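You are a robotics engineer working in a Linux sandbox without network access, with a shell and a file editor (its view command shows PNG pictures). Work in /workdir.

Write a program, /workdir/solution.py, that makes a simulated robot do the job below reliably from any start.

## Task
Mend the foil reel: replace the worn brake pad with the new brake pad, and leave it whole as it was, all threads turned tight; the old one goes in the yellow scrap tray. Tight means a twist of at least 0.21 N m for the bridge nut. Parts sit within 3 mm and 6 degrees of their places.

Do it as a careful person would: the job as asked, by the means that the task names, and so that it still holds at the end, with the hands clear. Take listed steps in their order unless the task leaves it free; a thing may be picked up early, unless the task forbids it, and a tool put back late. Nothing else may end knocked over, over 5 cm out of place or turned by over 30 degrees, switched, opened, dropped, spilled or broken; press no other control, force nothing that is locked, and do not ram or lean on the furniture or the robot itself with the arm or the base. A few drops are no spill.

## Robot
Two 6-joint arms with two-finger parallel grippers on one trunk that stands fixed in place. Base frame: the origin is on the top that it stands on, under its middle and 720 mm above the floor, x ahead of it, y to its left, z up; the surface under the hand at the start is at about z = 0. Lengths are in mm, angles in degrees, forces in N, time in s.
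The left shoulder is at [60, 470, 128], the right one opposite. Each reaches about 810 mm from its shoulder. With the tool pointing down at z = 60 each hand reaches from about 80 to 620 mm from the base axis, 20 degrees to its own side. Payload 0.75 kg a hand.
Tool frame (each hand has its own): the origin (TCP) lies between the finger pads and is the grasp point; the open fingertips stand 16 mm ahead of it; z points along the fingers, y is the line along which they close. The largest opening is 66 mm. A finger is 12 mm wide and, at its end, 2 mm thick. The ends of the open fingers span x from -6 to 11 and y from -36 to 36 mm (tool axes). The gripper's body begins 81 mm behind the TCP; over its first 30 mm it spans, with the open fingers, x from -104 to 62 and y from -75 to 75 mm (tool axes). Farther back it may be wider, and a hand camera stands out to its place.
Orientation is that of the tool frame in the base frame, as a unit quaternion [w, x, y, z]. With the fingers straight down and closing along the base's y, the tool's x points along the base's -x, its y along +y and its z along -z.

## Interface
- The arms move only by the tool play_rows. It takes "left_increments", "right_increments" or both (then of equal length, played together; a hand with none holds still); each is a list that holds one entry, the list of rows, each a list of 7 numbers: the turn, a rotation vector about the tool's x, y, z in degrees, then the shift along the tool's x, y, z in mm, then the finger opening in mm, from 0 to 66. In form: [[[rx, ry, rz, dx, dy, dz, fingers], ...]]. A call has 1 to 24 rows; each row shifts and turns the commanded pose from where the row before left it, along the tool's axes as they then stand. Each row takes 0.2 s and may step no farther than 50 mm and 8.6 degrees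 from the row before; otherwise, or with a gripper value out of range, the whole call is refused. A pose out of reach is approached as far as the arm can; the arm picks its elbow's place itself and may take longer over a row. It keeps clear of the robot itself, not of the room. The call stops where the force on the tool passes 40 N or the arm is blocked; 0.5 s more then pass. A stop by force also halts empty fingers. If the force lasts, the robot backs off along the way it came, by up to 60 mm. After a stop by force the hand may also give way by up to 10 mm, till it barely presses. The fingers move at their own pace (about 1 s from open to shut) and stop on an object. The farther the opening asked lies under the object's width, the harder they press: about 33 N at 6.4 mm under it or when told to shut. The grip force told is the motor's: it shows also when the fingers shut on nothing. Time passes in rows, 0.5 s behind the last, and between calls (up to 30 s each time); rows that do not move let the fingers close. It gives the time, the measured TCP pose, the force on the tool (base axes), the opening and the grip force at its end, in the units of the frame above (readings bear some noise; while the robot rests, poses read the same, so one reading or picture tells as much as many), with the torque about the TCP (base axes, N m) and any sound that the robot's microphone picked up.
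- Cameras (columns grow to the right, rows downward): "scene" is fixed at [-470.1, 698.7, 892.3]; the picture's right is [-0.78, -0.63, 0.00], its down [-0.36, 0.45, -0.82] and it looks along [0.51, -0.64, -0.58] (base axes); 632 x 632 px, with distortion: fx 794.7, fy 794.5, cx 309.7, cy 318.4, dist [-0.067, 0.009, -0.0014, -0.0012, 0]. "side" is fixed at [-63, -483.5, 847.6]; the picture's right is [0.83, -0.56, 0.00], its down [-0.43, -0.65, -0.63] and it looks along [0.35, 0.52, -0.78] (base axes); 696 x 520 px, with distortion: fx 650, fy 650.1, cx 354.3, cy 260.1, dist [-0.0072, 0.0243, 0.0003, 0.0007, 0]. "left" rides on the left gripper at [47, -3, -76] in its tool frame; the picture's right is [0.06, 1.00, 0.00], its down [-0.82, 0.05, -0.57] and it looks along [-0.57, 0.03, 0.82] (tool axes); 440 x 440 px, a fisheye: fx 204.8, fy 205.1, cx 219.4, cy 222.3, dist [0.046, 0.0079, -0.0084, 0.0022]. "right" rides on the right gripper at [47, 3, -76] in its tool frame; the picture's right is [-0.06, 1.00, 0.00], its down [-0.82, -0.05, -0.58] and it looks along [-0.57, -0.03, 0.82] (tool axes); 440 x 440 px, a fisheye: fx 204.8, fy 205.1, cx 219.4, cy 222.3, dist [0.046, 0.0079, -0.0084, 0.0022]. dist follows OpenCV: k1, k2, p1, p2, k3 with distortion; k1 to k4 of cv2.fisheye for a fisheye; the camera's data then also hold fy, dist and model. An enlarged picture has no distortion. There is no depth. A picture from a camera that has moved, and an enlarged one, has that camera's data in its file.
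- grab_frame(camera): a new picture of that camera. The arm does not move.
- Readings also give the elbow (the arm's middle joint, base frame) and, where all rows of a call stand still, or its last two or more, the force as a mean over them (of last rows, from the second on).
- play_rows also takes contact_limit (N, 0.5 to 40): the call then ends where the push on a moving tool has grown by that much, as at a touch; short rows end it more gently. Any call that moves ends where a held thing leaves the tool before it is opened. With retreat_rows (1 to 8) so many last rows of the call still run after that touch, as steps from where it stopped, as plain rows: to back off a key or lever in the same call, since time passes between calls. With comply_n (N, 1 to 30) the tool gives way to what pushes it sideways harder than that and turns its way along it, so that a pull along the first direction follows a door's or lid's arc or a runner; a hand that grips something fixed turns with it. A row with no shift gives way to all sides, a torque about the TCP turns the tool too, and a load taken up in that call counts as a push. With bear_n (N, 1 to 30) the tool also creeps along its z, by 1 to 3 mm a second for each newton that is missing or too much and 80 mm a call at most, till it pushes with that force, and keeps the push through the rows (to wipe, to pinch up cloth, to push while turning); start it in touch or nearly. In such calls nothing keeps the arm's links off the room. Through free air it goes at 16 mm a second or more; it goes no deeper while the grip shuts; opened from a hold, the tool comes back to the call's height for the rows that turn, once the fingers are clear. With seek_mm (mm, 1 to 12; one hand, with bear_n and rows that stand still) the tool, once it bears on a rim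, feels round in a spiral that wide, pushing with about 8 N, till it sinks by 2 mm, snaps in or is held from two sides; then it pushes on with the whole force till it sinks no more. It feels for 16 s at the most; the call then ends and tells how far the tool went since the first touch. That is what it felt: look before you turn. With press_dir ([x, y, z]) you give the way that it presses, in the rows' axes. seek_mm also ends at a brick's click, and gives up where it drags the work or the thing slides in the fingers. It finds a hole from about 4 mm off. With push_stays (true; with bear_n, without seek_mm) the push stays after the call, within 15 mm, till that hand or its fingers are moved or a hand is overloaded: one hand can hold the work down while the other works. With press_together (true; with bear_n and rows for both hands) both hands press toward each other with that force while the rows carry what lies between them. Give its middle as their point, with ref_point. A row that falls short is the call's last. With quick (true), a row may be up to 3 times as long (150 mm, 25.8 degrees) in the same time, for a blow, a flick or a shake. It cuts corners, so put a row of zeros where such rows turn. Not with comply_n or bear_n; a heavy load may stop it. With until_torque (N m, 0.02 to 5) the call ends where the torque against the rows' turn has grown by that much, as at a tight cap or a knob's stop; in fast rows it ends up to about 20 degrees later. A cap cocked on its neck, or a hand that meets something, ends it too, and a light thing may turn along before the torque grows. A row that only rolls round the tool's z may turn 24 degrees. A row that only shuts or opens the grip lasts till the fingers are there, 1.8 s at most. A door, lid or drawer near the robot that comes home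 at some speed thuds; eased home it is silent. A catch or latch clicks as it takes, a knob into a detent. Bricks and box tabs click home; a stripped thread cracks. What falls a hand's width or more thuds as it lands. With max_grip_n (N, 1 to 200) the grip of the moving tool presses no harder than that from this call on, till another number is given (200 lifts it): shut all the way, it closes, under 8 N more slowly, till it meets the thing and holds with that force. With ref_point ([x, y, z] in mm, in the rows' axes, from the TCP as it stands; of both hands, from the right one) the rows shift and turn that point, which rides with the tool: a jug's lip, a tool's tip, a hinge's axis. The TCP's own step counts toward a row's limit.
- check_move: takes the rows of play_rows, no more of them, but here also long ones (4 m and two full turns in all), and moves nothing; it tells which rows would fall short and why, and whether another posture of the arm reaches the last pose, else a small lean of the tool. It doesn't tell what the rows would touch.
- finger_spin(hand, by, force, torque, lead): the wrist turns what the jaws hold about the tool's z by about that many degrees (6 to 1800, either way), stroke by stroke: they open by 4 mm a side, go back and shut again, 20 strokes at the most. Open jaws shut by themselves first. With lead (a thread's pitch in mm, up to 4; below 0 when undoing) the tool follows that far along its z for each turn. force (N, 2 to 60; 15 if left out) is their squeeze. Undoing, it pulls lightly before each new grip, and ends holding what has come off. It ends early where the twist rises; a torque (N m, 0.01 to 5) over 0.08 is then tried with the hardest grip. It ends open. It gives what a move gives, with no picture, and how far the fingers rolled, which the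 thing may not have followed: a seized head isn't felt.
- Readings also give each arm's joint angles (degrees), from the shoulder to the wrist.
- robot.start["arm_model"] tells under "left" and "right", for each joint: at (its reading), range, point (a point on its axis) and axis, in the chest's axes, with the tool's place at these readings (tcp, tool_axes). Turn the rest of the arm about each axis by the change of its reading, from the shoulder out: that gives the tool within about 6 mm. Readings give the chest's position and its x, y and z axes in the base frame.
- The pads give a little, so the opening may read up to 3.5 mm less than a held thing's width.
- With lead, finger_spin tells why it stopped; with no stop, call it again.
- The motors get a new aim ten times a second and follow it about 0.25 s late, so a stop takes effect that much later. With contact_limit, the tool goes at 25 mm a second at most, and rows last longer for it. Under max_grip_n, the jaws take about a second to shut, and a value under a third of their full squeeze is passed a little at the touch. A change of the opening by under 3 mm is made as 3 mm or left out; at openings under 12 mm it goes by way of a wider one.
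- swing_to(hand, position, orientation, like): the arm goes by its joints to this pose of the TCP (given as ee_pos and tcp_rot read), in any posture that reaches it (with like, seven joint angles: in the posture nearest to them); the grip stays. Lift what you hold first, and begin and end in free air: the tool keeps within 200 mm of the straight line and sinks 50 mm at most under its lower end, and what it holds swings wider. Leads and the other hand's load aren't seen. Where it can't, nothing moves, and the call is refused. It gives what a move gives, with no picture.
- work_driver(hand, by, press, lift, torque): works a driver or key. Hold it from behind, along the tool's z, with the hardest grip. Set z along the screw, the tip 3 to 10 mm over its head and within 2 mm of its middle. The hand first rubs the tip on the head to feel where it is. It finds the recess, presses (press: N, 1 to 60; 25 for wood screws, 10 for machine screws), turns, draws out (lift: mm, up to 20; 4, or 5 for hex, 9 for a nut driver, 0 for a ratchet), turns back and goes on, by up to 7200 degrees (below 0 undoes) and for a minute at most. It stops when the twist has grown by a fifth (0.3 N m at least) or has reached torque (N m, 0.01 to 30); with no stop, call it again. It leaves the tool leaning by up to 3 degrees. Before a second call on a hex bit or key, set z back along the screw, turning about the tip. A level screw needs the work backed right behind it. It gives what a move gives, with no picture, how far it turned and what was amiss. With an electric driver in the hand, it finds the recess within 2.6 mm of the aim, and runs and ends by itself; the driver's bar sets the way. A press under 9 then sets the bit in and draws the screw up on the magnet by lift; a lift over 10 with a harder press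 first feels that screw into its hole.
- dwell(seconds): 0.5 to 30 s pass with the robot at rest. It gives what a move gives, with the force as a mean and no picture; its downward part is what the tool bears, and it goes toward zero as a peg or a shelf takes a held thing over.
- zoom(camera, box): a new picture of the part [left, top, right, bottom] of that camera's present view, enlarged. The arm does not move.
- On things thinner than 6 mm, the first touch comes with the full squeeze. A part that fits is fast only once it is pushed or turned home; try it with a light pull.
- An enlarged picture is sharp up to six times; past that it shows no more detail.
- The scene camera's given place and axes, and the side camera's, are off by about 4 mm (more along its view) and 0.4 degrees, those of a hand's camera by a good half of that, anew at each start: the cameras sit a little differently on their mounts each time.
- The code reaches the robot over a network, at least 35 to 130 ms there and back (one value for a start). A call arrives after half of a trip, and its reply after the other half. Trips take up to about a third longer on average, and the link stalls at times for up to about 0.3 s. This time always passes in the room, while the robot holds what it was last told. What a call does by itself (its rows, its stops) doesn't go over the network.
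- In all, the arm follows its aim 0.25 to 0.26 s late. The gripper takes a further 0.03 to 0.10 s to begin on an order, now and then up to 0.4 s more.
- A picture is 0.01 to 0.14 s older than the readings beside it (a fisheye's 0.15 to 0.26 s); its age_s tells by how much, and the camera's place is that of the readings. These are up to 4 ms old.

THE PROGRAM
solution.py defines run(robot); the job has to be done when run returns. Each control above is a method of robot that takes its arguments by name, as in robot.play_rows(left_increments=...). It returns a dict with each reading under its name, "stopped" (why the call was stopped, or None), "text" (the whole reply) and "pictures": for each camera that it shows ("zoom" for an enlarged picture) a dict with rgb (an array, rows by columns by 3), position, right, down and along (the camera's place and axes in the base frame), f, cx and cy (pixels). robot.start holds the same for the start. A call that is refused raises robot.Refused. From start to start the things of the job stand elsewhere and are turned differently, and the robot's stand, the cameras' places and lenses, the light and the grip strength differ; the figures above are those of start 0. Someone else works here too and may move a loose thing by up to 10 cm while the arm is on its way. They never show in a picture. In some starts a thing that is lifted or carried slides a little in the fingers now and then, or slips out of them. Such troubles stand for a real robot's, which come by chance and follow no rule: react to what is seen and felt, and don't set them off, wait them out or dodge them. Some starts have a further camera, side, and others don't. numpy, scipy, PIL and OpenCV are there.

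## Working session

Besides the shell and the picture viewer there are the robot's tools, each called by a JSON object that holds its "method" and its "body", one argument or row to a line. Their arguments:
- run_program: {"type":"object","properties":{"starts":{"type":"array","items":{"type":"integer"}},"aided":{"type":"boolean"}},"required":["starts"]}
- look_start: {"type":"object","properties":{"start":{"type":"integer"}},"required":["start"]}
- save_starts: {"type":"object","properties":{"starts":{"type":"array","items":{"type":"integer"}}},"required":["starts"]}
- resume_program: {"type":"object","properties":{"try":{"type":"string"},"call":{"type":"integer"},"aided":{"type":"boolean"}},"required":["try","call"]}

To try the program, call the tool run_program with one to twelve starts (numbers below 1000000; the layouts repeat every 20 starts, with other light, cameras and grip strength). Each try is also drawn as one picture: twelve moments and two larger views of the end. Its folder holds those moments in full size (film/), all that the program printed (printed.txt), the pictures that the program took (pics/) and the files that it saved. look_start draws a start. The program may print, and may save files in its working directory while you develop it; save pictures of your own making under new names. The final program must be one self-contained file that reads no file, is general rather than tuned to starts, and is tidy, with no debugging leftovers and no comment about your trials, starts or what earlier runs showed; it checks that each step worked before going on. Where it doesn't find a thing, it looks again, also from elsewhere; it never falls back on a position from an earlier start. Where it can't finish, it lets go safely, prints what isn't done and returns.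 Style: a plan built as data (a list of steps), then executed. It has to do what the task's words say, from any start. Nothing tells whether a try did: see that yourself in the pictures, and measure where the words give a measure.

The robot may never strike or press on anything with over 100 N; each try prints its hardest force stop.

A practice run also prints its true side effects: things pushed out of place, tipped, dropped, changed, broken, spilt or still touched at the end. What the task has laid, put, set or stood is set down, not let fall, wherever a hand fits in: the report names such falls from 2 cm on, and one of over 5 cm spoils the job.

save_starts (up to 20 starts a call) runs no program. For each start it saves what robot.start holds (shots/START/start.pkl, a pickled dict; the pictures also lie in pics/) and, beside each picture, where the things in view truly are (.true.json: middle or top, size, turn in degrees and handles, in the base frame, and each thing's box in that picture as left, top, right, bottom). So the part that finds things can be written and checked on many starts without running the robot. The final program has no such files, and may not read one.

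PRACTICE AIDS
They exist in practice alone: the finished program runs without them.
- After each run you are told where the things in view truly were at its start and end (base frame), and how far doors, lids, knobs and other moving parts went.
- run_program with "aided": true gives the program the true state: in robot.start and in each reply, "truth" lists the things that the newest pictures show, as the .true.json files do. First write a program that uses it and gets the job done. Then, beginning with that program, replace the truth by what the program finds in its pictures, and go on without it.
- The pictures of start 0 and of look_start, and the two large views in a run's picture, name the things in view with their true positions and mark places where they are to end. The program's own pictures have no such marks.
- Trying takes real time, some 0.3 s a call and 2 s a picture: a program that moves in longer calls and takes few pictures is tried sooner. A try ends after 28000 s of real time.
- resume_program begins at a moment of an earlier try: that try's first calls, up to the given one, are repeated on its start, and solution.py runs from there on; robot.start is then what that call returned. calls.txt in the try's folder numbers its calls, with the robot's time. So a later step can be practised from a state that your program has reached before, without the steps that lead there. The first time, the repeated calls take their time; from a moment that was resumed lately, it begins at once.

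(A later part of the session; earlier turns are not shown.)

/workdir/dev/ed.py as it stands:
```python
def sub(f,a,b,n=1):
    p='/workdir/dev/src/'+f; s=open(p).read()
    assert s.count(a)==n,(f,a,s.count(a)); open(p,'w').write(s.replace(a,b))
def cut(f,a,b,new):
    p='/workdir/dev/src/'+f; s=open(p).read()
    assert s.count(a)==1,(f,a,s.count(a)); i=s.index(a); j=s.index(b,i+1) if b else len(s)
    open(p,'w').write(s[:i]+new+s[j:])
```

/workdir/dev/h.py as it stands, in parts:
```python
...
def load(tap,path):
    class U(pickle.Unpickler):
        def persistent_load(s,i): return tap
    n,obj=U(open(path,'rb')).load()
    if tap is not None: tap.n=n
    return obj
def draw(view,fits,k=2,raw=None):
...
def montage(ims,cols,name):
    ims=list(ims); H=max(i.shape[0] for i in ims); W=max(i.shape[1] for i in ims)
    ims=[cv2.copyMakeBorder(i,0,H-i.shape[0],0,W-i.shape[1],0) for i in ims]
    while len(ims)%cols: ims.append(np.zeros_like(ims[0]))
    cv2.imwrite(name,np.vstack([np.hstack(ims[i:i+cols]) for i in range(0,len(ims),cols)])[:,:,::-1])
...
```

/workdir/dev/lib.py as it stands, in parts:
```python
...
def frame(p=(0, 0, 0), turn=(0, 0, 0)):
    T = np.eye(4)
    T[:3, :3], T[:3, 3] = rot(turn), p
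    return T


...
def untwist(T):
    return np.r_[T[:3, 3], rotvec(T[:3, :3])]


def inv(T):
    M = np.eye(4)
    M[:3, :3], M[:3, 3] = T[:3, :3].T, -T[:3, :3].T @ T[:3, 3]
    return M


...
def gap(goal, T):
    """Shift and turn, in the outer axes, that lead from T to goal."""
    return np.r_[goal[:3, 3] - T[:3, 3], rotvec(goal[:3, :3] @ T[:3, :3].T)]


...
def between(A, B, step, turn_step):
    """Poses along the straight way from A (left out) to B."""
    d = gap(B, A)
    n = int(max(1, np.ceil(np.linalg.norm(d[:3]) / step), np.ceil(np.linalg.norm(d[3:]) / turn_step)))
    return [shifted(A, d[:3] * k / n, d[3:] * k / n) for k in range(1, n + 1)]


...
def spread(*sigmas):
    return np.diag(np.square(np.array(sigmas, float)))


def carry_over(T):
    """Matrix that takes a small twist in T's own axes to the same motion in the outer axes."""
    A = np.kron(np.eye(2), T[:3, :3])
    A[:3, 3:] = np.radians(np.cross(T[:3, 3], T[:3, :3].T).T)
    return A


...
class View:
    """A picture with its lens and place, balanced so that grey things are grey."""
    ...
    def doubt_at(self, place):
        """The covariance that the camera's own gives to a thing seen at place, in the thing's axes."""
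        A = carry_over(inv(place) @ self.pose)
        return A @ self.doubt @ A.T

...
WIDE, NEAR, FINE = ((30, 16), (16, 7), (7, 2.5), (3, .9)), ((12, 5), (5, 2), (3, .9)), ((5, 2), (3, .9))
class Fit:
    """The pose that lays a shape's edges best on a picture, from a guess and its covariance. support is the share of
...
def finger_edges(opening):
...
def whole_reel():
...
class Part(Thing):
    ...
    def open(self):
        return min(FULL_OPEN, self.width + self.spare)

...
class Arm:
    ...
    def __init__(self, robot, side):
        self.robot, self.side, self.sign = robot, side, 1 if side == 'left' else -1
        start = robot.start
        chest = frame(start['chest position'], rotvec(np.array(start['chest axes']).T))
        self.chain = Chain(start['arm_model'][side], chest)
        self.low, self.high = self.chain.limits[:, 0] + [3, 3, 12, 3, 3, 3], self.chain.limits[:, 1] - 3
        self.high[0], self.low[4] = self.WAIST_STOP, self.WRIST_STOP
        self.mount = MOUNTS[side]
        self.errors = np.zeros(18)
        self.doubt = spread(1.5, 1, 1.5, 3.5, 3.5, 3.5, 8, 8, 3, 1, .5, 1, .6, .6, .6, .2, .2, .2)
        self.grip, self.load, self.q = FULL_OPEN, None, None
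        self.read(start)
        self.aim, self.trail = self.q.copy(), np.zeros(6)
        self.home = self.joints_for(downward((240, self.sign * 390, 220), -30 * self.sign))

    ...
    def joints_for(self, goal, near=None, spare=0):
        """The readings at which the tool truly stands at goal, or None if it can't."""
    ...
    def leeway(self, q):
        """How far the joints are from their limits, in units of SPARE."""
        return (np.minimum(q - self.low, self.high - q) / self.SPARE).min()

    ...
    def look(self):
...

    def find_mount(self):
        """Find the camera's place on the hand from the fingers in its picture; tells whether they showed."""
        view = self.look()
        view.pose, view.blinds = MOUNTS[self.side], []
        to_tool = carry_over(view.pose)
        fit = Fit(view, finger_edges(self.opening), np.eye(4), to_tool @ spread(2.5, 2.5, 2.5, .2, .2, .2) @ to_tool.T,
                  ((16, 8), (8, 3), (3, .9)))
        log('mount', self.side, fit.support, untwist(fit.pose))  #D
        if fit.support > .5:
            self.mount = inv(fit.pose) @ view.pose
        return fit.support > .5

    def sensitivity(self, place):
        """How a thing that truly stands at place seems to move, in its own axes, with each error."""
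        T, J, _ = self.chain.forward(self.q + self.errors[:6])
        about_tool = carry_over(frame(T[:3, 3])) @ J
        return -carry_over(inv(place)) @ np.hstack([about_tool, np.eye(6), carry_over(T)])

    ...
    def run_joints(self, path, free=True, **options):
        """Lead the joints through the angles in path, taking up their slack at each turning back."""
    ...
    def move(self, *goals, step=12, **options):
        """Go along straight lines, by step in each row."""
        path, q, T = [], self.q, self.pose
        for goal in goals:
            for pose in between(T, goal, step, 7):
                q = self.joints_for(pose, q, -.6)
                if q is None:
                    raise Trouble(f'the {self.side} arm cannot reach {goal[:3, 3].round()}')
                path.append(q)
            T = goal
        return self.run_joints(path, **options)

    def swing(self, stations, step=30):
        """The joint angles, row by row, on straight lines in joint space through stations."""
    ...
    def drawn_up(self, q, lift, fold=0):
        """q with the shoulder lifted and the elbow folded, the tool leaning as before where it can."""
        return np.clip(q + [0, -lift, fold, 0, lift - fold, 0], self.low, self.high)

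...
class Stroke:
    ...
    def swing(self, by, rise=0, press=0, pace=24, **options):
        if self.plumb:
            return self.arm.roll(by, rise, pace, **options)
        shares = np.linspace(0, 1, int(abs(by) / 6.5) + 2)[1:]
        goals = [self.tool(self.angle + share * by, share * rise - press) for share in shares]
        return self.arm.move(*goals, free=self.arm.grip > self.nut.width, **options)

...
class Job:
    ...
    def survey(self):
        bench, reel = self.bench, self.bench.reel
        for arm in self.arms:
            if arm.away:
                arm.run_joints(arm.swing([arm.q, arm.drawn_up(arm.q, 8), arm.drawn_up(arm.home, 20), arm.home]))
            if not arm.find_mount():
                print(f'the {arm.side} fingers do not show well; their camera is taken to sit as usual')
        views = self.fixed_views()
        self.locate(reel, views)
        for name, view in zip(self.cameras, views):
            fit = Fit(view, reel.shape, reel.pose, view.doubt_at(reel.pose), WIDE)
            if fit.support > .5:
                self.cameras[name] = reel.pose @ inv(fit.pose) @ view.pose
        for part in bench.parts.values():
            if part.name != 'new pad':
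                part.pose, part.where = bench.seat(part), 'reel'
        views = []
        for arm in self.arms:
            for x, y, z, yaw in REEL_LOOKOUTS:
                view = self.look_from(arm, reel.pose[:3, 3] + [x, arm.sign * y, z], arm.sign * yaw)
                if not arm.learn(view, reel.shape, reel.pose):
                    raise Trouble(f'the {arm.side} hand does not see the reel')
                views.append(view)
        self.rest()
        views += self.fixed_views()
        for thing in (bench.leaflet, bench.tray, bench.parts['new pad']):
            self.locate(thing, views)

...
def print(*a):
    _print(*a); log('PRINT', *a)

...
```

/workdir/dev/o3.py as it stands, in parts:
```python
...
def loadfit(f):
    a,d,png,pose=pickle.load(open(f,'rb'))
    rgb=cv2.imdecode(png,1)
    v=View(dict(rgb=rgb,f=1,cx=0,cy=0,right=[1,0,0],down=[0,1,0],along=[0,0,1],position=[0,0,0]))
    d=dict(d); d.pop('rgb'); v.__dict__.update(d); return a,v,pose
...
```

```bash
cd /workdir/dev; cat o1.py | head -20; cat > o9.py <<'E'
from o3 import *
import json
run=sys.argv[1]
job=H.load(None,f'/workdir/runs/{run}/ck_02.pkl')[1] if False else None
import lib
class U(pickle.Unpickler):
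    def persistent_load(s,i): return None
    def find_class(s,m,n):
        return getattr(lib,n) if hasattr(lib,n) and m not in ('builtins',) and not m.startswith(('numpy','scipy','collections','functools')) else super().find_class(m,n)
n,(i,job)=U(open(f'/workdir/runs/{run}/ck_01.pkl','rb')).load()
reel=job.bench.reel.pose
for arm in job.arms: print(arm.side,arm.errors,np.sqrt(np.diag(arm.doubt)))
W=whole_reel()
for f in sorted(glob.glob(f'/workdir/runs/{run}/fits/*_learn.pkl')):
    a,v,pose=loadfit(f)
    v.blinds=v.own_blinds
    before=v.pose; after=reel@inv(pose)@v.pose
    v.pose=after; v.doubt=spread(8,8,8,3,3,3)
    g=Fit(v,W,reel,v.doubt_at(reel),NEAR)
    free=reel@inv(g.pose)@v.pose
    M=inv(job.arms[a[1]=='right'].mount)
    print(f[-14:-10],a[1],'tcp believed',(after@M)[:3,3],'before-after',gap(before@M,after@M),'free-after',gap(free@M,after@M),f'{g.support:.2f}',g.count)
E
python o9.py 045_start321
```

```text
import sys,json; sys.path.insert(0,'/workdir/dev')
from lib import *
import h as H
def pic(run,n):
    d=json.load(open(f'/workdir/runs/{run}/pics/{n}.json')); d['rgb']=cv2.imread(f'/workdir/runs/{run}/pics/{n}.png')[:,:,::-1]; return d
if __name__=='__main__':
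  reel=frame((230,50,0)); ims=[]
  nut=Nut('n',1)
  for n in '591_left 594_left 596_left 598_left 600_left 606_left 608_left 610_left 622_left 628_left 632_left 634_left'.split():
    v=View(pic('042_start231',n)); v.blinds=v.own_blinds=moved(finger_solids(42),inv(MOUNTS['left']))
    v.doubt=spread(8,8,8,3,3,3)
    f=max((Fit(v,stand_shape(),shifted(reel,(x,y,0)),v.doubt_at(reel),WIDE) for x in (0,-15,15) for y in (0,-15,15)),key=lambda f:f.support)
    v.pose=reel@inv(f.pose)@v.pose; v.doubt=PLACED_CAMERA
    xy=np.stack(np.meshgrid(np.arange(200,290,3),np.arange(190,300,3)),-1).reshape(-1,2); sp=np.c_[xy,0*xy[:,0]]
    q,p=search([v],nut,sp); q2,p2=search([v],nut.on_side,sp)
    print(n,f'{f.support:.2f}',f.count,f'up {q:.2f}',untwist(p)[:3],f'side {q2:.2f}',apply(p2,[0,0,6.5]),p2[:3,2])
    g=Fit(v,nut.on_side.shape,p2,spread(.1,.1,.1,.1,.1,.1),FINE)
    im=H.draw(v,[g],6); u=(v.pixels(apply(p2,[[0,0,6.5]]))[0]*6).astype(int); ims.append(im[max(0,u[1]-180):u[1]+180,max(0,u[0]-180):u[0]+180])
  H.montage(ims,4,'/workdir/pics/m.png')
left [ 0.45  0.37 -0.63 -3.48  1.31 -2.48  1.93 -7.25 -0.12  0.37  0.15 -0.57 -0.    0.   -0.    0.    0.    0.  ] [0.8  0.67 0.88 0.45 0.92 0.92 5.82 4.21 2.82 0.61 0.44 0.79 0.6  0.6  0.6  0.2  0.2  0.2 ]
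right [-0.36 -0.68 -1.35 -0.87  4.51  1.24  5.32 -6.44  1.29  0.15  0.35  0.41  0.   -0.    0.   -0.    0.   -0.  ] [0.71 0.63 0.98 0.47 0.94 0.71 5.93 3.91 2.85 0.64 0.45 0.77 0.6  0.6  0.6  0.2  0.2  0.2 ]
0008 left tcp believed [209.   167.54 203.13] before-after [-12.47   5.41  -2.31  -2.86   2.52   3.84] free-after [ 0.01 -0.03  0.02  0.01  0.   -0.  ] 0.71 615
0010 left tcp believed [194.88 129.27 181.53] before-after [-0.29  1.37  0.07 -0.02 -0.03  0.01] free-after [ 0.18 -0.29 -0.25  0.1   0.06  0.  ] 0.73 421
0012 left tcp believed [193.64 120.9  169.46] before-after [ 0.61 -0.17 -0.36  0.25 -0.    0.09] free-after [-0.01  0.06 -0.01 -0.03 -0.   -0.01] 0.72 505
0015 right tcp believed [ 197.41 -102.22  213.34] before-after [ -8.21  17.85 -13.08   2.66  -0.36   1.29] free-after [-0.05 -0.    0.06 -0.01 -0.01 -0.  ] 0.69 610
0017 right tcp believed [195.4  -44.59 182.12] before-after [-0.75  2.11  0.35 -0.07  0.03 -0.03] free-after [-0.18 -0.45  0.39  0.14 -0.05 -0.02] 0.71 397
0019 right tcp believed [190.79 -31.23 166.84] before-after [ 4.29 -1.78 -0.47 -0.25 -0.07 -0.18] free-after [-0.1   0.02  0.08 -0.01 -0.04 -0.01] 0.70 505
0031 left tcp believed [184.93 123.15 165.77] before-after [ 0.52 -0.16  0.21  0.06  0.14 -0.17] free-after [-0.15  0.51  0.22 -0.24 -0.07 -0.03] 0.74 324
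0086 right tcp believed [182.69 -31.97 164.11] before-after [ 0.27 -4.58  0.07 -0.89  0.04 -0.12] free-after [-0.32  1.34  0.63 -0.36 -0.08 -0.06] 0.72 427
0101 right tcp believed [186.24 -34.15 173.16] before-after [ 0.44 -3.1   0.41 -0.63 -0.08 -0.04] free-after [-0.32  1.53  0.83 -0.42  0.   -0.24] 0.71 448
0113 right tcp believed [184.84 -35.03 171.61] before-after [ 0.95 -1.02 -0.09 -0.19  0.05 -0.1 ] free-after [ 0.12  1.    0.52 -0.3   0.12 -0.17] 0.68 463
0124 right tcp believed [184.39 -36.32 172.14] before-after [ 0.9  -0.45  0.42 -0.04 -0.04 -0.04] free-after [ 0.04  0.82  0.48 -0.27  0.09 -0.21] 0.68 445
```

```bash
cd /workdir/dev; grep -h ' mount ' ../runs/04*/log.txt ../runs/03*/log.txt | awk '{print $4}' | sort -n | uniq -c | tr '\n' ';'; echo; grep ' mount ' ../runs/04*/log.txt ../runs/03*/log.txt | awk '$4<0.8' ; ls ../runs/045_start321/pics | head -12; cat > o10.py <<'E'
from o3 import *
run=sys.argv[1]; ims=[]
for n in sys.argv[2:]:
    side=n.split('_')[1]
    v=View(pic(run,n)); v.pose=MOUNTS[side]; to_tool=carry_over(v.pose)
    op=66 if int(n[:3])<31 else 42
    fit=Fit(v,finger_edges(op),np.eye(4),to_tool@spread(2.5,2.5,2.5,.2,.2,.2)@to_tool.T,((16,8),(8,3),(3,.9)))
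    print(n,fit.support,fit.count,untwist(fit.pose))
    ims.append(H.draw(v,[fit],3)[450:1200])
H.montage(ims,1,'/workdir/pics/m.png')
E
python o10.py 045_start321 $(ls ../runs/045_start321/pics | grep right.png | sed 's/.png//' | tr '\n' ' '); python o10.py 045_start321 $(ls ../runs/045_start321/pics | grep right.png | sed 's/.png//' | sed -n '2p;9p' | tr '\n' ' ')
```

```text
      1 0.66;      1 0.83;      5 0.84;     26 0.85;     49 0.86;      2 0.87;
../runs/045_start321/log.txt:#4 mount right 0.66 [-2.3 -1.0 -3.1 -0.0 -0.0 0.0]
000_left.json
000_left.png
000_right.json
000_right.png
000_scene.json
000_scene.png
000_side.json
000_side.png
002_left.json
002_left.png
005_right.json
005_right.png
000_right 0.6664315886363564 110 [-2.3  -0.91 -2.9  -0.03 -0.06  0.09]
005_right 0.6563392155469222 110 [-2.3  -0.95 -3.07 -0.01 -0.03  0.04]
019_right 0.83299242945848 110 [-6.17  1.61  5.5  -0.09  0.06  0.02]
021_right 0.8563072589281936 110 [-6.17  1.66  5.47 -0.16  0.05  0.04]
024_right 0.6530418016068051 110 [-2.36 -0.92 -3.03 -0.02 -0.06 -0.02]
030_right 0.8599901829328174 110 [-6.19  1.64  5.61 -0.12  0.03  0.02]
106_right 0.8509352940290253 110 [-6.17  1.63  5.53 -0.14  0.04 -0.  ]
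122_right 0.8119040741090623 110 [-6.13  1.63  5.43 -0.14  0.02  0.02]
135_right 0.8284636032292747 110 [-6.8   1.62  6.98 -0.11  0.03  0.02]
147_right 0.7706088922299316 110 [-6.33  1.62  5.77 -0.11  0.03  0.04]
005_right 0.6563392155469222 110 [-2.3  -0.95 -3.07 -0.01 -0.03  0.04]
135_right 0.8284636032292747 110 [-6.8   1.62  6.98 -0.11  0.03  0.02]
```

View /workdir/pics/m.png

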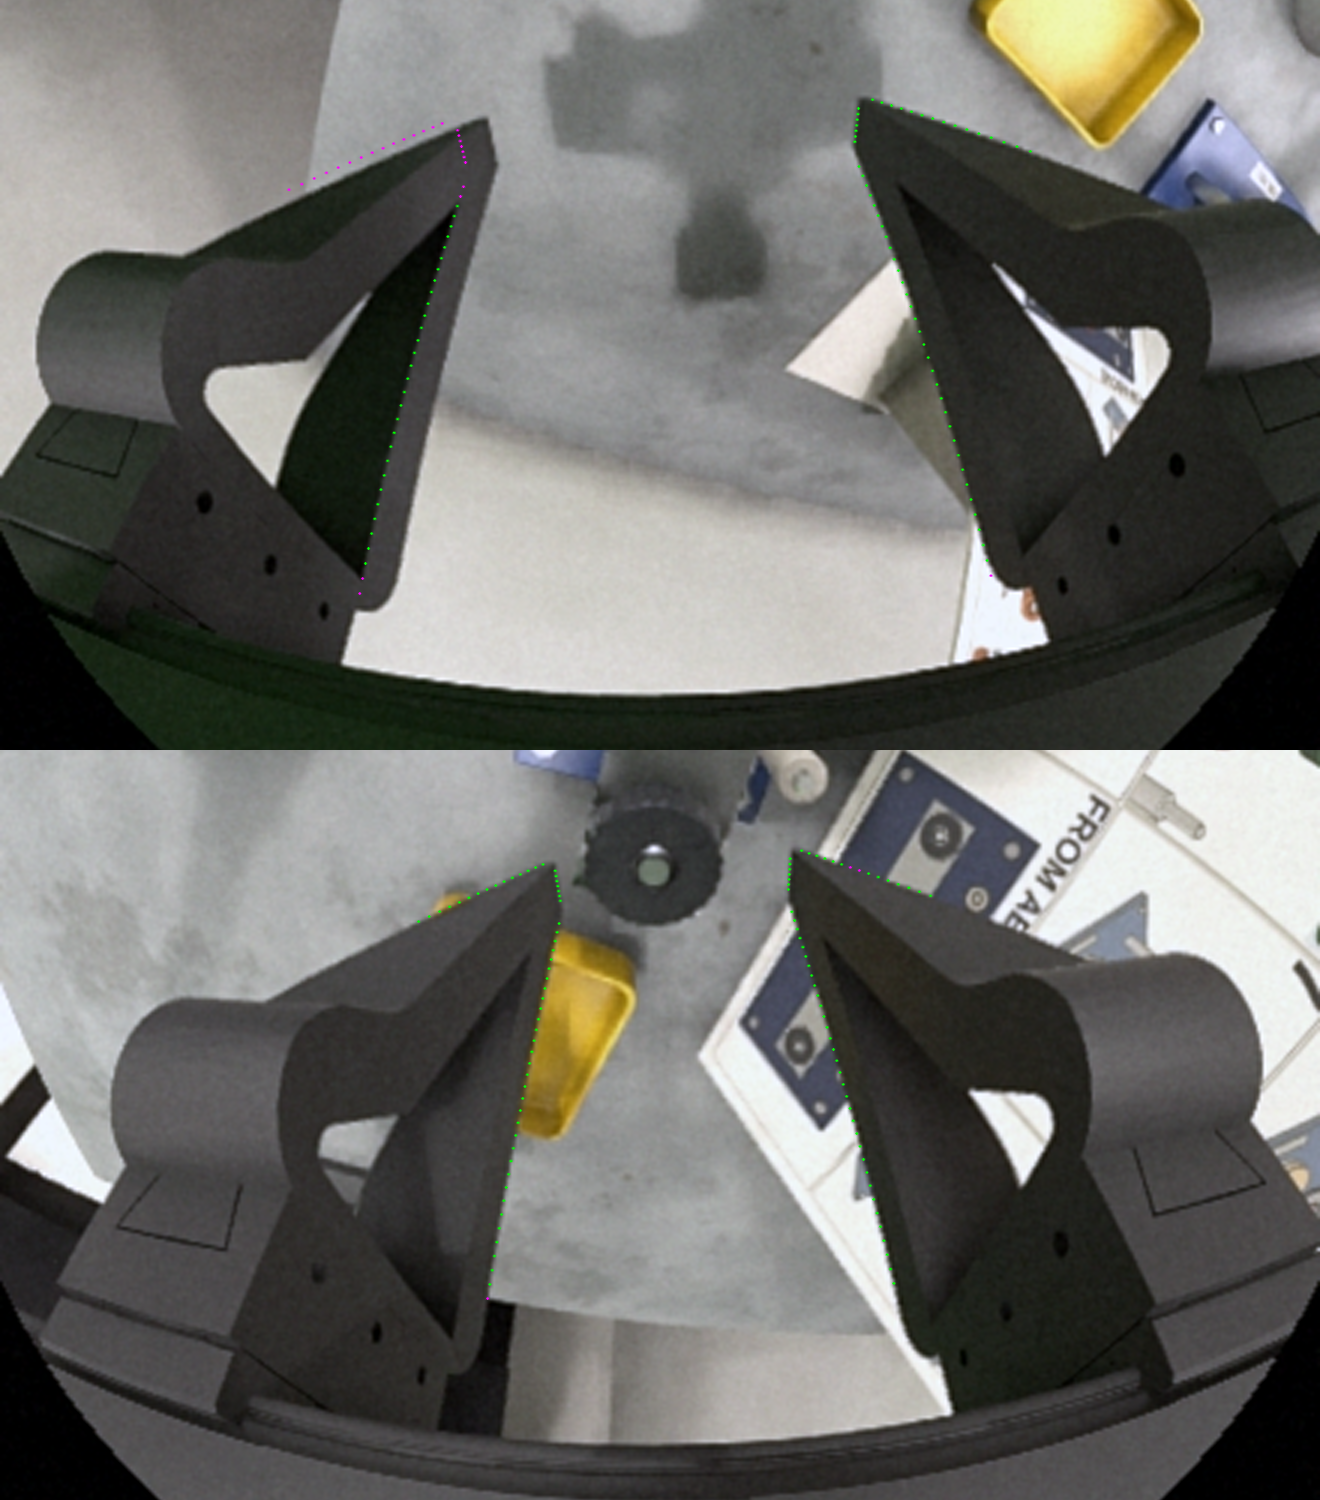

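```bash
cd /workdir/dev; cat > o11.py <<'E'
from o3 import *
import os,itertools
res=[]
files=sorted(glob.glob('/workdir/runs/0[34]*/pics/000_[lr]*.png'))
seen=set()
for f in files:
    run,n=f.split('/')[3],os.path.basename(f)[:-4]; side=n.split('_')[1]
    key=(run.split('_')[1],side)
    if key in seen: continue
    seen.add(key)
    try: p=pic(run,n)
    except Exception: continue
    v=View(p); v.pose=MOUNTS[side]; to_tool=carry_over(v.pose); D=to_tool@spread(2.5,2.5,2.5,.2,.2,.2)@to_tool.T
    sh=finger_edges(66)
    t=time.time()
    fits=[Fit(v,sh,frame(s),D,((16,8),(8,3),(3,.9))) for s in itertools.product((0,-4,4),(0,-3,3),(0,-5,5))]
    s=np.array([g.support for g in fits]); b=fits[s.argmax()]
    good=[g for g in fits if np.linalg.norm(g.pose[:3,3]-b.pose[:3,3])<1.5]
    bad=[g.support for g in fits if g not in good]
    res.append([s[0],s.max(),max(bad,default=0),len(good),*untwist(b.pose)[:3],*(untwist(b.pose)-untwist(fits[0].pose))[:3],time.time()-t])
    if s.max()<.8 or s[0]<s.max()-.03: print(run,n,np.array(res[-1]))
r=np.array(res); print(len(r)); print(r.mean(0)); print(r.std(0)); print(r.min(0)); print(r.max(0))
E
python o11.py
```

```text
033_start179 000_right [ 0.78  0.78  0.74 14.   -3.02  0.25  4.03 -0.    0.   -0.    0.38]
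042_start238 000_left [ 0.76  0.76  0.67 21.    0.29  2.27  0.26  0.01 -0.01 -0.09  0.39]
045_start321 000_right [ 0.67  0.85  0.68  9.   -6.21  1.58  5.62 -3.91  2.49  8.52  0.27]
110
[ 0.85  0.85  0.45 24.78  0.09 -0.44  0.32 -0.03  0.02  0.06  0.35]
[0.03 0.02 0.31 2.92 1.91 1.33 2.39 0.37 0.24 0.81 0.05]
[ 0.67  0.76  0.    9.   -6.21 -4.03 -5.79 -3.91 -0.01 -0.09  0.23]
[ 0.87  0.87  0.76 27.    5.8   2.27  6.45  0.02  2.49  8.52  0.43]
```

```bash
cd /workdir/dev; cat ed.py; python - <<'E'
from ed import *
cut('d_arm','    def find_mount(self):','    def sensitivity','''    def find_mount(self):
        """Find the camera's place on the hand from the fingers in its picture, if they show better than before."""
        view = self.look()
        view.pose, view.blinds = MOUNTS[self.side], []
        to_tool = carry_over(view.pose)
        shape, doubt = finger_edges(self.opening), to_tool @ spread(2.5, 2.5, 2.5, .2, .2, .2) @ to_tool.T
        for shift in itertools.product((0, -4, 4), (0, -3, 3), (0, -5, 5)):
            fit = Fit(view, shape, frame(shift), doubt, ((16, 8), (8, 3), (3, .9)))
            if fit.support > self.mount_support + .01:
                self.mount, self.mount_support = inv(fit.pose) @ view.pose, fit.support
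        log('mount', self.side, self.mount_support, untwist(view.pose @ inv(self.mount)))  #D

''')
sub('d_arm',"        self.mount = MOUNTS[side]\n","        self.mount, self.mount_support = MOUNTS[side], .5\n")
sub('d_arm',"""        path, q, T = [], self.q, self.pose
        for goal in goals:
            for pose in between(T, goal, step, 7):
                q = self.joints_for(pose, q, -.6)""","""        path, q, T, spare = [], self.q, self.pose, min(0, self.leeway(self.q)) - .6
        for goal in goals:
            for pose in between(T, goal, step, 7):
                q = self.joints_for(pose, q, spare)""")
sub('f_job',"""            if arm.away:
                arm.run_joints(arm.swing([arm.q, arm.drawn_up(arm.q, 8), arm.drawn_up(arm.home, 20), arm.home]))
            if not arm.find_mount():
                print(f'the {arm.side} fingers do not show well; their camera is taken to sit as usual')
""","""            arm.find_mount()
            if arm.away:
                arm.run_joints(arm.swing([arm.q, arm.drawn_up(arm.q, 8), arm.drawn_up(arm.home, 20), arm.home]))
                arm.find_mount()
""")
E
for s in 329 336 338; do echo == $s; grep -n -A22 "TEST slip ('spring" ../runs/045_start$s/log.txt | cut -c1-200 | head -60; done
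```

```text
def sub(f,a,b,n=1):
    p='/workdir/dev/src/'+f; s=open(p).read()
    assert s.count(a)==n,(f,a,s.count(a)); open(p,'w').write(s.replace(a,b))
def cut(f,a,b,new):
    p='/workdir/dev/src/'+f; s=open(p).read()
    assert s.count(a)==1,(f,a,s.count(a)); i=s.index(a); j=s.index(b,i+1) if b else len(s)
    open(p,'w').write(s[:i]+new+s[j:])
== 329
112:#204 PRINT TEST slip ('spring', 'off') 3 [216.0 38.0 212.0] T[([219.0, 40.0, 18.0], -127.0, 0)]
113-#204 PRINT take_off spring: test slip
114-#212 learn left [0.1 0.1 -0.4 0.1 -0.0 -0.0] sup 0.75 n 541
115-#212 tip spring [0.7 0.3 1.8 -0.5 1.4 0.0] T[([219.0, 40.0, 18.0], -127.0, 0)] sup 0.09 n 52
116-#212 way 1 1 [2, 1] [47.6, 20.1]
117-#214 search spring 1 0.04 [169.5 68.5 0.0 0.0 0.0 -0.0] T[([219.0, 40.0, 18.0], -127.0, 0)]
118-#214   toppled 0.15 [171.4 53.3] [10.0 -0.2 0.0]
119-#214 search spring 4 0.60 [216.7 46.9 7.5 0.0 0.0 0.0] T[([219.0, 40.0, 18.0], -127.0, 0)]
120-#214   toppled 0.53 [216.7 47.9] [3.0 9.5 0.0]
121-#216 search spring 1 0.02 [191.5 22.0 7.5 0.0 0.0 -0.0] T[([219.0, 40.0, 18.0], -127.0, 0)]
122-#216   toppled 0.21 [187.4 21.6] [10.0 0.1 0.0]
123-#216 search spring 4 0.08 [116.5 -121.5 4.0 0.0 0.0 -0.1] T[([219.0, 40.0, 18.0], -127.0, 0)]
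124-#216   toppled 0.27 [152.5 -199.1] [-1.4 9.9 0.0]
125-#220 search spring 3 0.03 [283.9 -80.5 0.0 0.0 0.0 0.1] T[([219.0, 40.0, 18.0], -127.0, 0)]
126-#220   toppled 0.26 [276.2 100.6] [-9.4 3.5 0.0]
127-#220 search spring 3 0.09 [155.8 -198.0 0.0 0.0 0.0 0.0] T[([219.0, 40.0, 18.0], -127.0, 0)]
128-#220   toppled 0.26 [276.2 101.2] [-9.4 3.3 0.0]
129-#225 search spring 4 0.03 [280.3 81.7 0.0 0.0 0.0 0.0] T[([219.0, 40.0, 18.0], -127.0, 0)]
130-#225   toppled 0.23 [272.1 104.7] [9.9 1.4 0.0]
131-#225 search spring 4 0.12 [106.1 -108.1 4.0 0.0 0.0 -0.0] T[([219.0, 40.0, 18.0], -127.0, 0)]
132-#225   toppled 0.27 [276.1 101.1] [-9.5 3.2 0.0]
133-#230 search spring 5 0.05 [264.3 98.4 7.5 0.0 0.0 -0.0] T[([219.0, 40.0, 18.0], -127.0, 0)]
134-#230   toppled 0.22 [269.9 108.0] [4.4 9.0 0.0]
== 336
102:#195 PRINT TEST slip ('spring', 'off') 4 [152.0 103.0 249.0] T[([153.0, 116.0, 18.0], -110.0, 0)]
103-#195 PRINT take_off spring: test slip
104-#203 learn left [-0.3 0.1 -0.3 0.0 0.0 -0.0] sup 0.71 n 541
105-#203 tip spring [0.1 0.4 0.6 -0.5 0.2 0.0] T[([153.0, 116.0, 18.0], -110.0, 0)] sup 0.05 n 41
106-#203 way 1 1 [2, 1] [47.0, 13.7]
107-#205 search spring 1 0.03 [120.2 138.6 0.0 0.0 0.0 0.0] T[([153.0, 116.0, 18.0], -110.0, 0)]
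108-#205   toppled 0.10 [180.1 146.0] [-4.1 9.1 0.0]
109-#205 search spring 4 0.56 [150.8 105.4 7.5 0.0 0.0 0.0] T[([153.0, 116.0, 18.0], -110.0, 0)]
110-#205   toppled 0.56 [156.5 100.8] [-9.1 4.2 0.0]
111-#207 search spring 1 0.01 [135.0 128.2 7.5 0.0 0.0 0.0] T[([153.0, 116.0, 18.0], -110.0, 0)]
112-#207   toppled 0.11 [123.4 80.5] [10.0 0.2 0.0]
113-#207 search spring 4 0.32 [160.5 98.6 7.5 0.0 0.0 -0.0] T[([153.0, 116.0, 18.0], -110.0, 0)]
114-#207   toppled 0.62 [163.3 97.3] [-5.3 8.5 0.0]
115-#209 search spring 1 0.01 [135.8 72.3 7.5 0.0 0.0 -0.0] T[([153.0, 116.0, 18.0], -110.0, 0)]
116-#209   toppled 0.05 [139.1 72.6] [10.0 -0.0 0.0]
117-#213 search spring 3 0.07 [182.5 117.5 7.5 0.0 0.0 0.0] T[([153.0, 116.0, 18.0], -110.0, 0)]
118-#213   toppled 0.24 [221.3 134.2] [-7.6 6.5 0.0]
119-#213 search spring 3 0.15 [94.9 -176.4 4.0 0.0 0.0 0.1] T[([153.0, 116.0, 18.0], -110.0, 0)]
120-#213   toppled 0.38 [93.8 -174.9] [-4.6 8.9 0.0]
121-#216 search spring 1 0.10 [87.3 -194.7 4.0 0.0 0.0 -0.0] T[([153.0, 116.0, 18.0], -110.0, 0)]
122-#216   toppled 0.22 [88.9 -148.7] [-10.0 0.8 0.0]
123-#220 search spring 4 0.02 [184.2 115.3 7.5 0.0 0.0 -0.0] T[([153.0, 116.0, 18.0], -110.0, 0)]
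124-#220   toppled 0.24 [221.3 134.3] [-7.5 6.7 0.0]
== 338
272:#515 PRINT TEST slip ('spring', 'on') 0.80 [205.0 39.0 137.0] T[([197.0, 30.0, 18.0], -72.0, 0)]
273-#515 PRINT bring spring reel: test slip
274-#523 learn left [0.4 0.0 -0.3 0.0 -0.1 -0.0] sup 0.71 n 541
275-#523 tip spring [0.7 0.4 1.9 -0.7 1.3 -0.0] T[([197.0, 30.0, 18.0], -72.0, 0)] sup 0.09 n 41
276-#523 way 1 1 [1, 1] [46.6, 11.1]
277-#525 search spring 1 0.04 [237.4 56.1 0.0 0.0 0.0 -0.0] T[([197.0, 30.0, 18.0], -72.0, 0)]
278-#525   toppled 0.12 [236.6 22.8] [10.0 0.2 0.0]
279-#525 search spring 4 0.44 [197.6 30.1 7.5 0.0 0.0 -0.0] T[([197.0, 30.0, 18.0], -72.0, 0)]
280-#525   toppled 0.43 [197.4 30.7] [10.0 -0.2 0.0]
281-#525 way 1 1 [1, 1] [10.9, 12.8]
282-#527 search spring 1 0.01 [220.6 5.3 7.5 0.0 0.0 0.0] T[([197.0, 30.0, 18.0], -72.0, 0)]
283-#527   toppled 0.00 [208.6 5.2] [10.0 -0.0 0.0]
284-#527 search spring 4 0.11 [75.0 -174.0 4.0 0.0 0.0 0.0] T[([197.0, 30.0, 18.0], -72.0, 0)]
285-#527   toppled 0.31 [99.7 -104.4] [-3.8 9.3 0.0]
286-#531 search spring 3 0.11 [95.5 -100.2 4.0 0.0 0.0 -0.1] T[([197.0, 30.0, 18.0], -72.0, 0)]
287-#531   toppled 0.19 [168.1 -10.6] [-7.4 6.7 0.0]
288-#531 search spring 3 0.12 [101.3 -100.6 4.0 0.0 0.0 -0.0] T[([197.0, 30.0, 18.0], -72.0, 0)]
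289-#531   toppled 0.29 [6.6 -115.7] [10.0 -0.8 0.0]
290-#536 search spring 4 0.11 [93.1 -98.3 4.0 0.0 0.0 -0.0] T[([197.0, 30.0, 18.0], -72.0, 0)]
291-#536   toppled 0.20 [225.5 99.5] [9.3 3.7 0.0]
292-#536 search spring 4 0.12 [99.8 -104.2 4.0 0.0 0.0 -0.1] T[([197.0, 30.0, 18.0], -72.0, 0)]
293-#536   toppled 0.31 [100.8 -104.7] [-3.7 9.3 0.0]
294-#541 search spring 5 0.11 [94.8 -99.8 4.0 0.0 0.0 -0.1] T[([197.0, 30.0, 18.0], -72.0, 0)]Traceback (most recent call last):
  File "<stdin>", line 2, in <module>
  File "/workdir/dev/ed.py", line 5, in cut
    p='/workdir/dev/src/'+f; s=open(p).read()
                               ~~~~^^^
FileNotFoundError: [Errno 2] No such file or directory: '/workdir/dev/src/d_arm'
```

```bash
cd /workdir/dev; python - <<'E'
from ed import *
cut('d_arm.py','    def find_mount(self):','    def sensitivity','''    def find_mount(self):
        """Find the camera's place on the hand from the fingers in its picture, if they show better than before."""
        view = self.look()
        view.pose, view.blinds = MOUNTS[self.side], []
        to_tool = carry_over(view.pose)
        shape, doubt = finger_edges(self.opening), to_tool @ spread(2.5, 2.5, 2.5, .2, .2, .2) @ to_tool.T
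        for shift in itertools.product((0, -4, 4), (0, -3, 3), (0, -5, 5)):
            fit = Fit(view, shape, frame(shift), doubt, ((16, 8), (8, 3), (3, .9)))
            if fit.support > self.mount_support + .01:
                self.mount, self.mount_support = inv(fit.pose) @ view.pose, fit.support
        log('mount', self.side, self.mount_support, untwist(view.pose @ inv(self.mount)))  #D

''')
sub('d_arm.py',"        self.mount = MOUNTS[side]\n","        self.mount, self.mount_support = MOUNTS[side], .5\n")
sub('d_arm.py',"""        path, q, T = [], self.q, self.pose
        for goal in goals:
            for pose in between(T, goal, step, 7):
                q = self.joints_for(pose, q, -.6)""","""        path, q, T, spare = [], self.q, self.pose, min(0, self.leeway(self.q)) - .6
        for goal in goals:
            for pose in between(T, goal, step, 7):
                q = self.joints_for(pose, q, spare)""")
sub('f_job.py',"""            if arm.away:
                arm.run_joints(arm.swing([arm.q, arm.drawn_up(arm.q, 8), arm.drawn_up(arm.home, 20), arm.home]))
            if not arm.find_mount():
                print(f'the {arm.side} fingers do not show well; their camera is taken to sit as usual')
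""","""            arm.find_mount()
            if arm.away:
                arm.run_joints(arm.swing([arm.q, arm.drawn_up(arm.q, 8), arm.drawn_up(arm.home, 20), arm.home]))
                arm.find_mount()
""")
E
for s in 329 336 338; do echo == $s; ls ../runs/045_start$s/pics/*.png | xargs -n1 basename | tr '\n' ' ' | cut -c1-1500; echo; grep -n grab ../runs/045_start$s/calls.txt | sed -n 1,400p | awk '{print $1,$2,$3,$4,$5,$6}' | sed -n 28,44p; done; head -5 ../runs/045_start329/calls.txt
```

```text
== 329
000_left.png 000_right.png 000_scene.png 000_side.png 002_left.png 005_right.png 006_scene.png 007_side.png 010_left.png 012_left.png 015_left.png 019_right.png 021_right.png 024_right.png 026_scene.png 027_side.png 030_right.png 034_left.png 039_left.png 093_left.png 095_left.png 104_left.png 109_right.png 157_right.png 161_scene.png 162_side.png 164_scene.png 165_side.png 166_left.png 167_right.png 170_right.png 171_right.png 173_right.png 176_right.png 178_right.png 181_right.png 183_right.png 191_right.png 193_right.png 195_right.png 197_right.png 199_right.png 201_right.png 202_right.png 206_right.png 213_right.png 218_left.png 220_left.png 230_left.png 235_scene.png 236_side.png 238_scene.png 239_side.png 240_left.png 241_right.png 243_left.png 244_left.png 246_left.png 248_left.png 251_left.png 252_scene.png 253_side.png 257_right.png 258_scene.png 259_side.png 263_left.png 264_scene.png 265_side.png 269_right.png 270_scene.png 271_side.png 275_left.png 276_scene.png 277_side.png 281_right.png 282_scene.png 283_side.png 288_left.png 289_scene.png 290_side.png 296_right.png 297_scene.png 298_side.png 303_left.png 304_scene.png 305_side.png 308_right.png 310_scene.png 311_side.png 316_left.png 318_left.png 328_left.png 330_left.png 336_left.png 339_left.png 341_left.png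 350_left.png 352_left.png 360_left.png 364_right.png 366_right.png 377_right.png 379_right.png 387_right.png 390_right.png 392_right.png 400_right.png 402_right.png 403_right.png 412_right.png 413_scene.p

144:144 270.4 s grab_frame  
146:146 272.7 s grab_frame  
148:148 280.1 s grab_frame  
150:150 285.8 s grab_frame  
153:153 291.3 s grab_frame  
155:155 292.8 s grab_frame  
162:162 299.0 s grab_frame  
164:164 300.2 s grab_frame  
166:166 301.3 s grab_frame  
168:168 302.7 s grab_frame  
170:170 304.0 s grab_frame  
172:172 306.4 s grab_frame  
173:173 306.8 s grab_frame  
176:176 313.5 s grab_frame  
183:183 322.3 s grab_frame  
187:187 331.9 s grab_frame  
189:189 333.5 s grab_frame  
== 336
000_left.png 000_right.png 000_scene.png 000_side.png 002_left.png 005_right.png 006_scene.png 007_side.png 010_left.png 012_left.png 015_left.png 019_right.png 021_right.png 024_right.png 026_scene.png 027_side.png 030_right.png 034_left.png 039_left.png 086_left.png 088_left.png 095_left.png 100_right.png 152_right.png 155_right.png 164_right.png 167_right.png 169_right.png 180_right.png 182_right.png 184_right.png 186_right.png 188_right.png 191_right.png 192_right.png 196_scene.png 197_side.png 199_scene.png 200_side.png 201_left.png 202_right.png 204_right.png 208_left.png 210_left.png 221_left.png 225_scene.png 226_side.png 228_scene.png 229_side.png 230_left.png 231_right.png 233_left.png 234_left.png 236_left.png 238_left.png 241_left.png 243_left.png 244_scene.png 245_side.png 249_right.png 251_right.png 252_scene.png 253_side.png 256_right.png 259_left.png 260_scene.png 261_side.png 264_left.png 267_right.png 268_scene.png 269_side.png 273_left.png 274_scene.png 275_side.png 279_right.png 280_scene.png 281_side.png 286_left.png 287_scene.png 288_side.png 294_right.png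 295_scene.png 296_side.png 301_left.png 302_scene.png 303_side.png 306_right.png 308_scene.png 309_side.png 311_right.png 316_left.png 318_left.png 326_left.png 329_left.png 336_left.png 341_right.png 343_right.png 353_right.png 355_right.png 363_right.png 366_right.png 368_right.png 379_right.png 381_right.png 388_right.png 391_right.png 393_right.png 402_right.png 405_right.png 406_right.png 412_righ

157:157 297.1 s grab_frame  
159:159 298.6 s grab_frame  
161:161 301.0 s grab_frame  
162:162 301.5 s grab_frame  
166:166 307.4 s grab_frame  
167:167 307.6 s grab_frame  
169:169 309.4 s grab_frame  
170:170 309.6 s grab_frame  
171:171 310.0 s grab_frame  
172:172 310.4 s grab_frame  
174:174 312.8 s grab_frame  
178:178 322.5 s grab_frame  
180:180 324.3 s grab_frame  
190:190 335.3 s grab_frame  
194:194 340.0 s grab_frame  
195:195 340.2 s grab_frame  
197:197 342.0 s grab_frame  
== 338
000_left.png 000_right.png 000_scene.png 000_side.png 003_left.png 005_right.png 007_scene.png 008_side.png 011_left.png 013_left.png 016_left.png 020_right.png 022_right.png 025_right.png 027_scene.png 028_side.png 031_right.png 034_right.png 041_left.png 098_left.png 102_scene.png 103_side.png 105_scene.png 106_side.png 107_left.png 108_right.png 110_left.png 112_left.png 115_left.png 117_left.png 122_right.png 175_right.png 180_scene.png 181_side.png 183_scene.png 184_side.png 185_left.png 186_right.png 189_right.png 190_right.png 192_right.png 196_right.png 198_right.png 205_right.png 207_right.png 209_right.png 211_right.png 213_right.png 215_right.png 218_right.png 220_right.png 228_right.png 233_left.png 235_left.png 246_left.png 248_left.png 256_left.png 261_right.png 263_right.png 270_right.png 272_right.png 281_right.png 285_left.png 287_left.png 297_left.png 299_left.png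 307_left.png 311_left.png 313_left.png 323_left.png 325_left.png 334_left.png 338_right.png 340_right.png 352_scene.png 353_side.png 354_left.png 355_right.png 358_left.png 359_left.png 362_right.png 364_right.png 375_right.png 378_scene.png 379_side.png 381_scene.png 382_side.png 383_left.png 384_right.png 387_left.png 388_left.png 392_right.png 394_right.png 403_right.png 405_right.png 406_right.png 414_right.png 418_left.png 421_left.png 431_left.png 433_left.png 435_left.png 448_left.png 451_left.png 453_left.png 460_left.png 462_left.png 464_left.png 480_left.png 483_left.png 485_left.png 494_

147:147 268.4 s grab_frame  
151:151 272.0 s grab_frame  
152:152 272.1 s grab_frame  
154:154 273.7 s grab_frame  
155:155 273.8 s grab_frame  
156:156 274.1 s grab_frame  
157:157 274.4 s grab_frame  
160:160 282.8 s grab_frame  
161:161 283.1 s grab_frame  
163:163 285.5 s grab_frame  
166:166 291.5 s grab_frame  
168:168 292.8 s grab_frame  
175:175 299.0 s grab_frame  
177:177 300.3 s grab_frame  
179:179 301.8 s grab_frame  
181:181 303.1 s grab_frame  
183:183 304.4 s grab_frame  
1 4.5 s play_rows
2 4.8 s grab_frame
3 10.0 s play_rows
4 10.4 s grab_frame
5 10.5 s grab_frame
```

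```bash
cd /workdir/dev; python - <<'E'
import cv2,numpy as np,h as H
ims=[]
for r,ns in (('329','243_left 246_left 248_left 251_left'),('336','233_left 236_left 238_left 241_left')):
    for n in ns.split():
        im=cv2.imread(f'/workdir/runs/045_start{r}/pics/{n}.png')[:,:,::-1].copy(); cv2.putText(im,r+' '+n,(4,16),0,.55,(255,255,0),2); ims.append(im)
H.montage(ims,4,'/workdir/pics/m.png')
E
```

```text
(no output)
```

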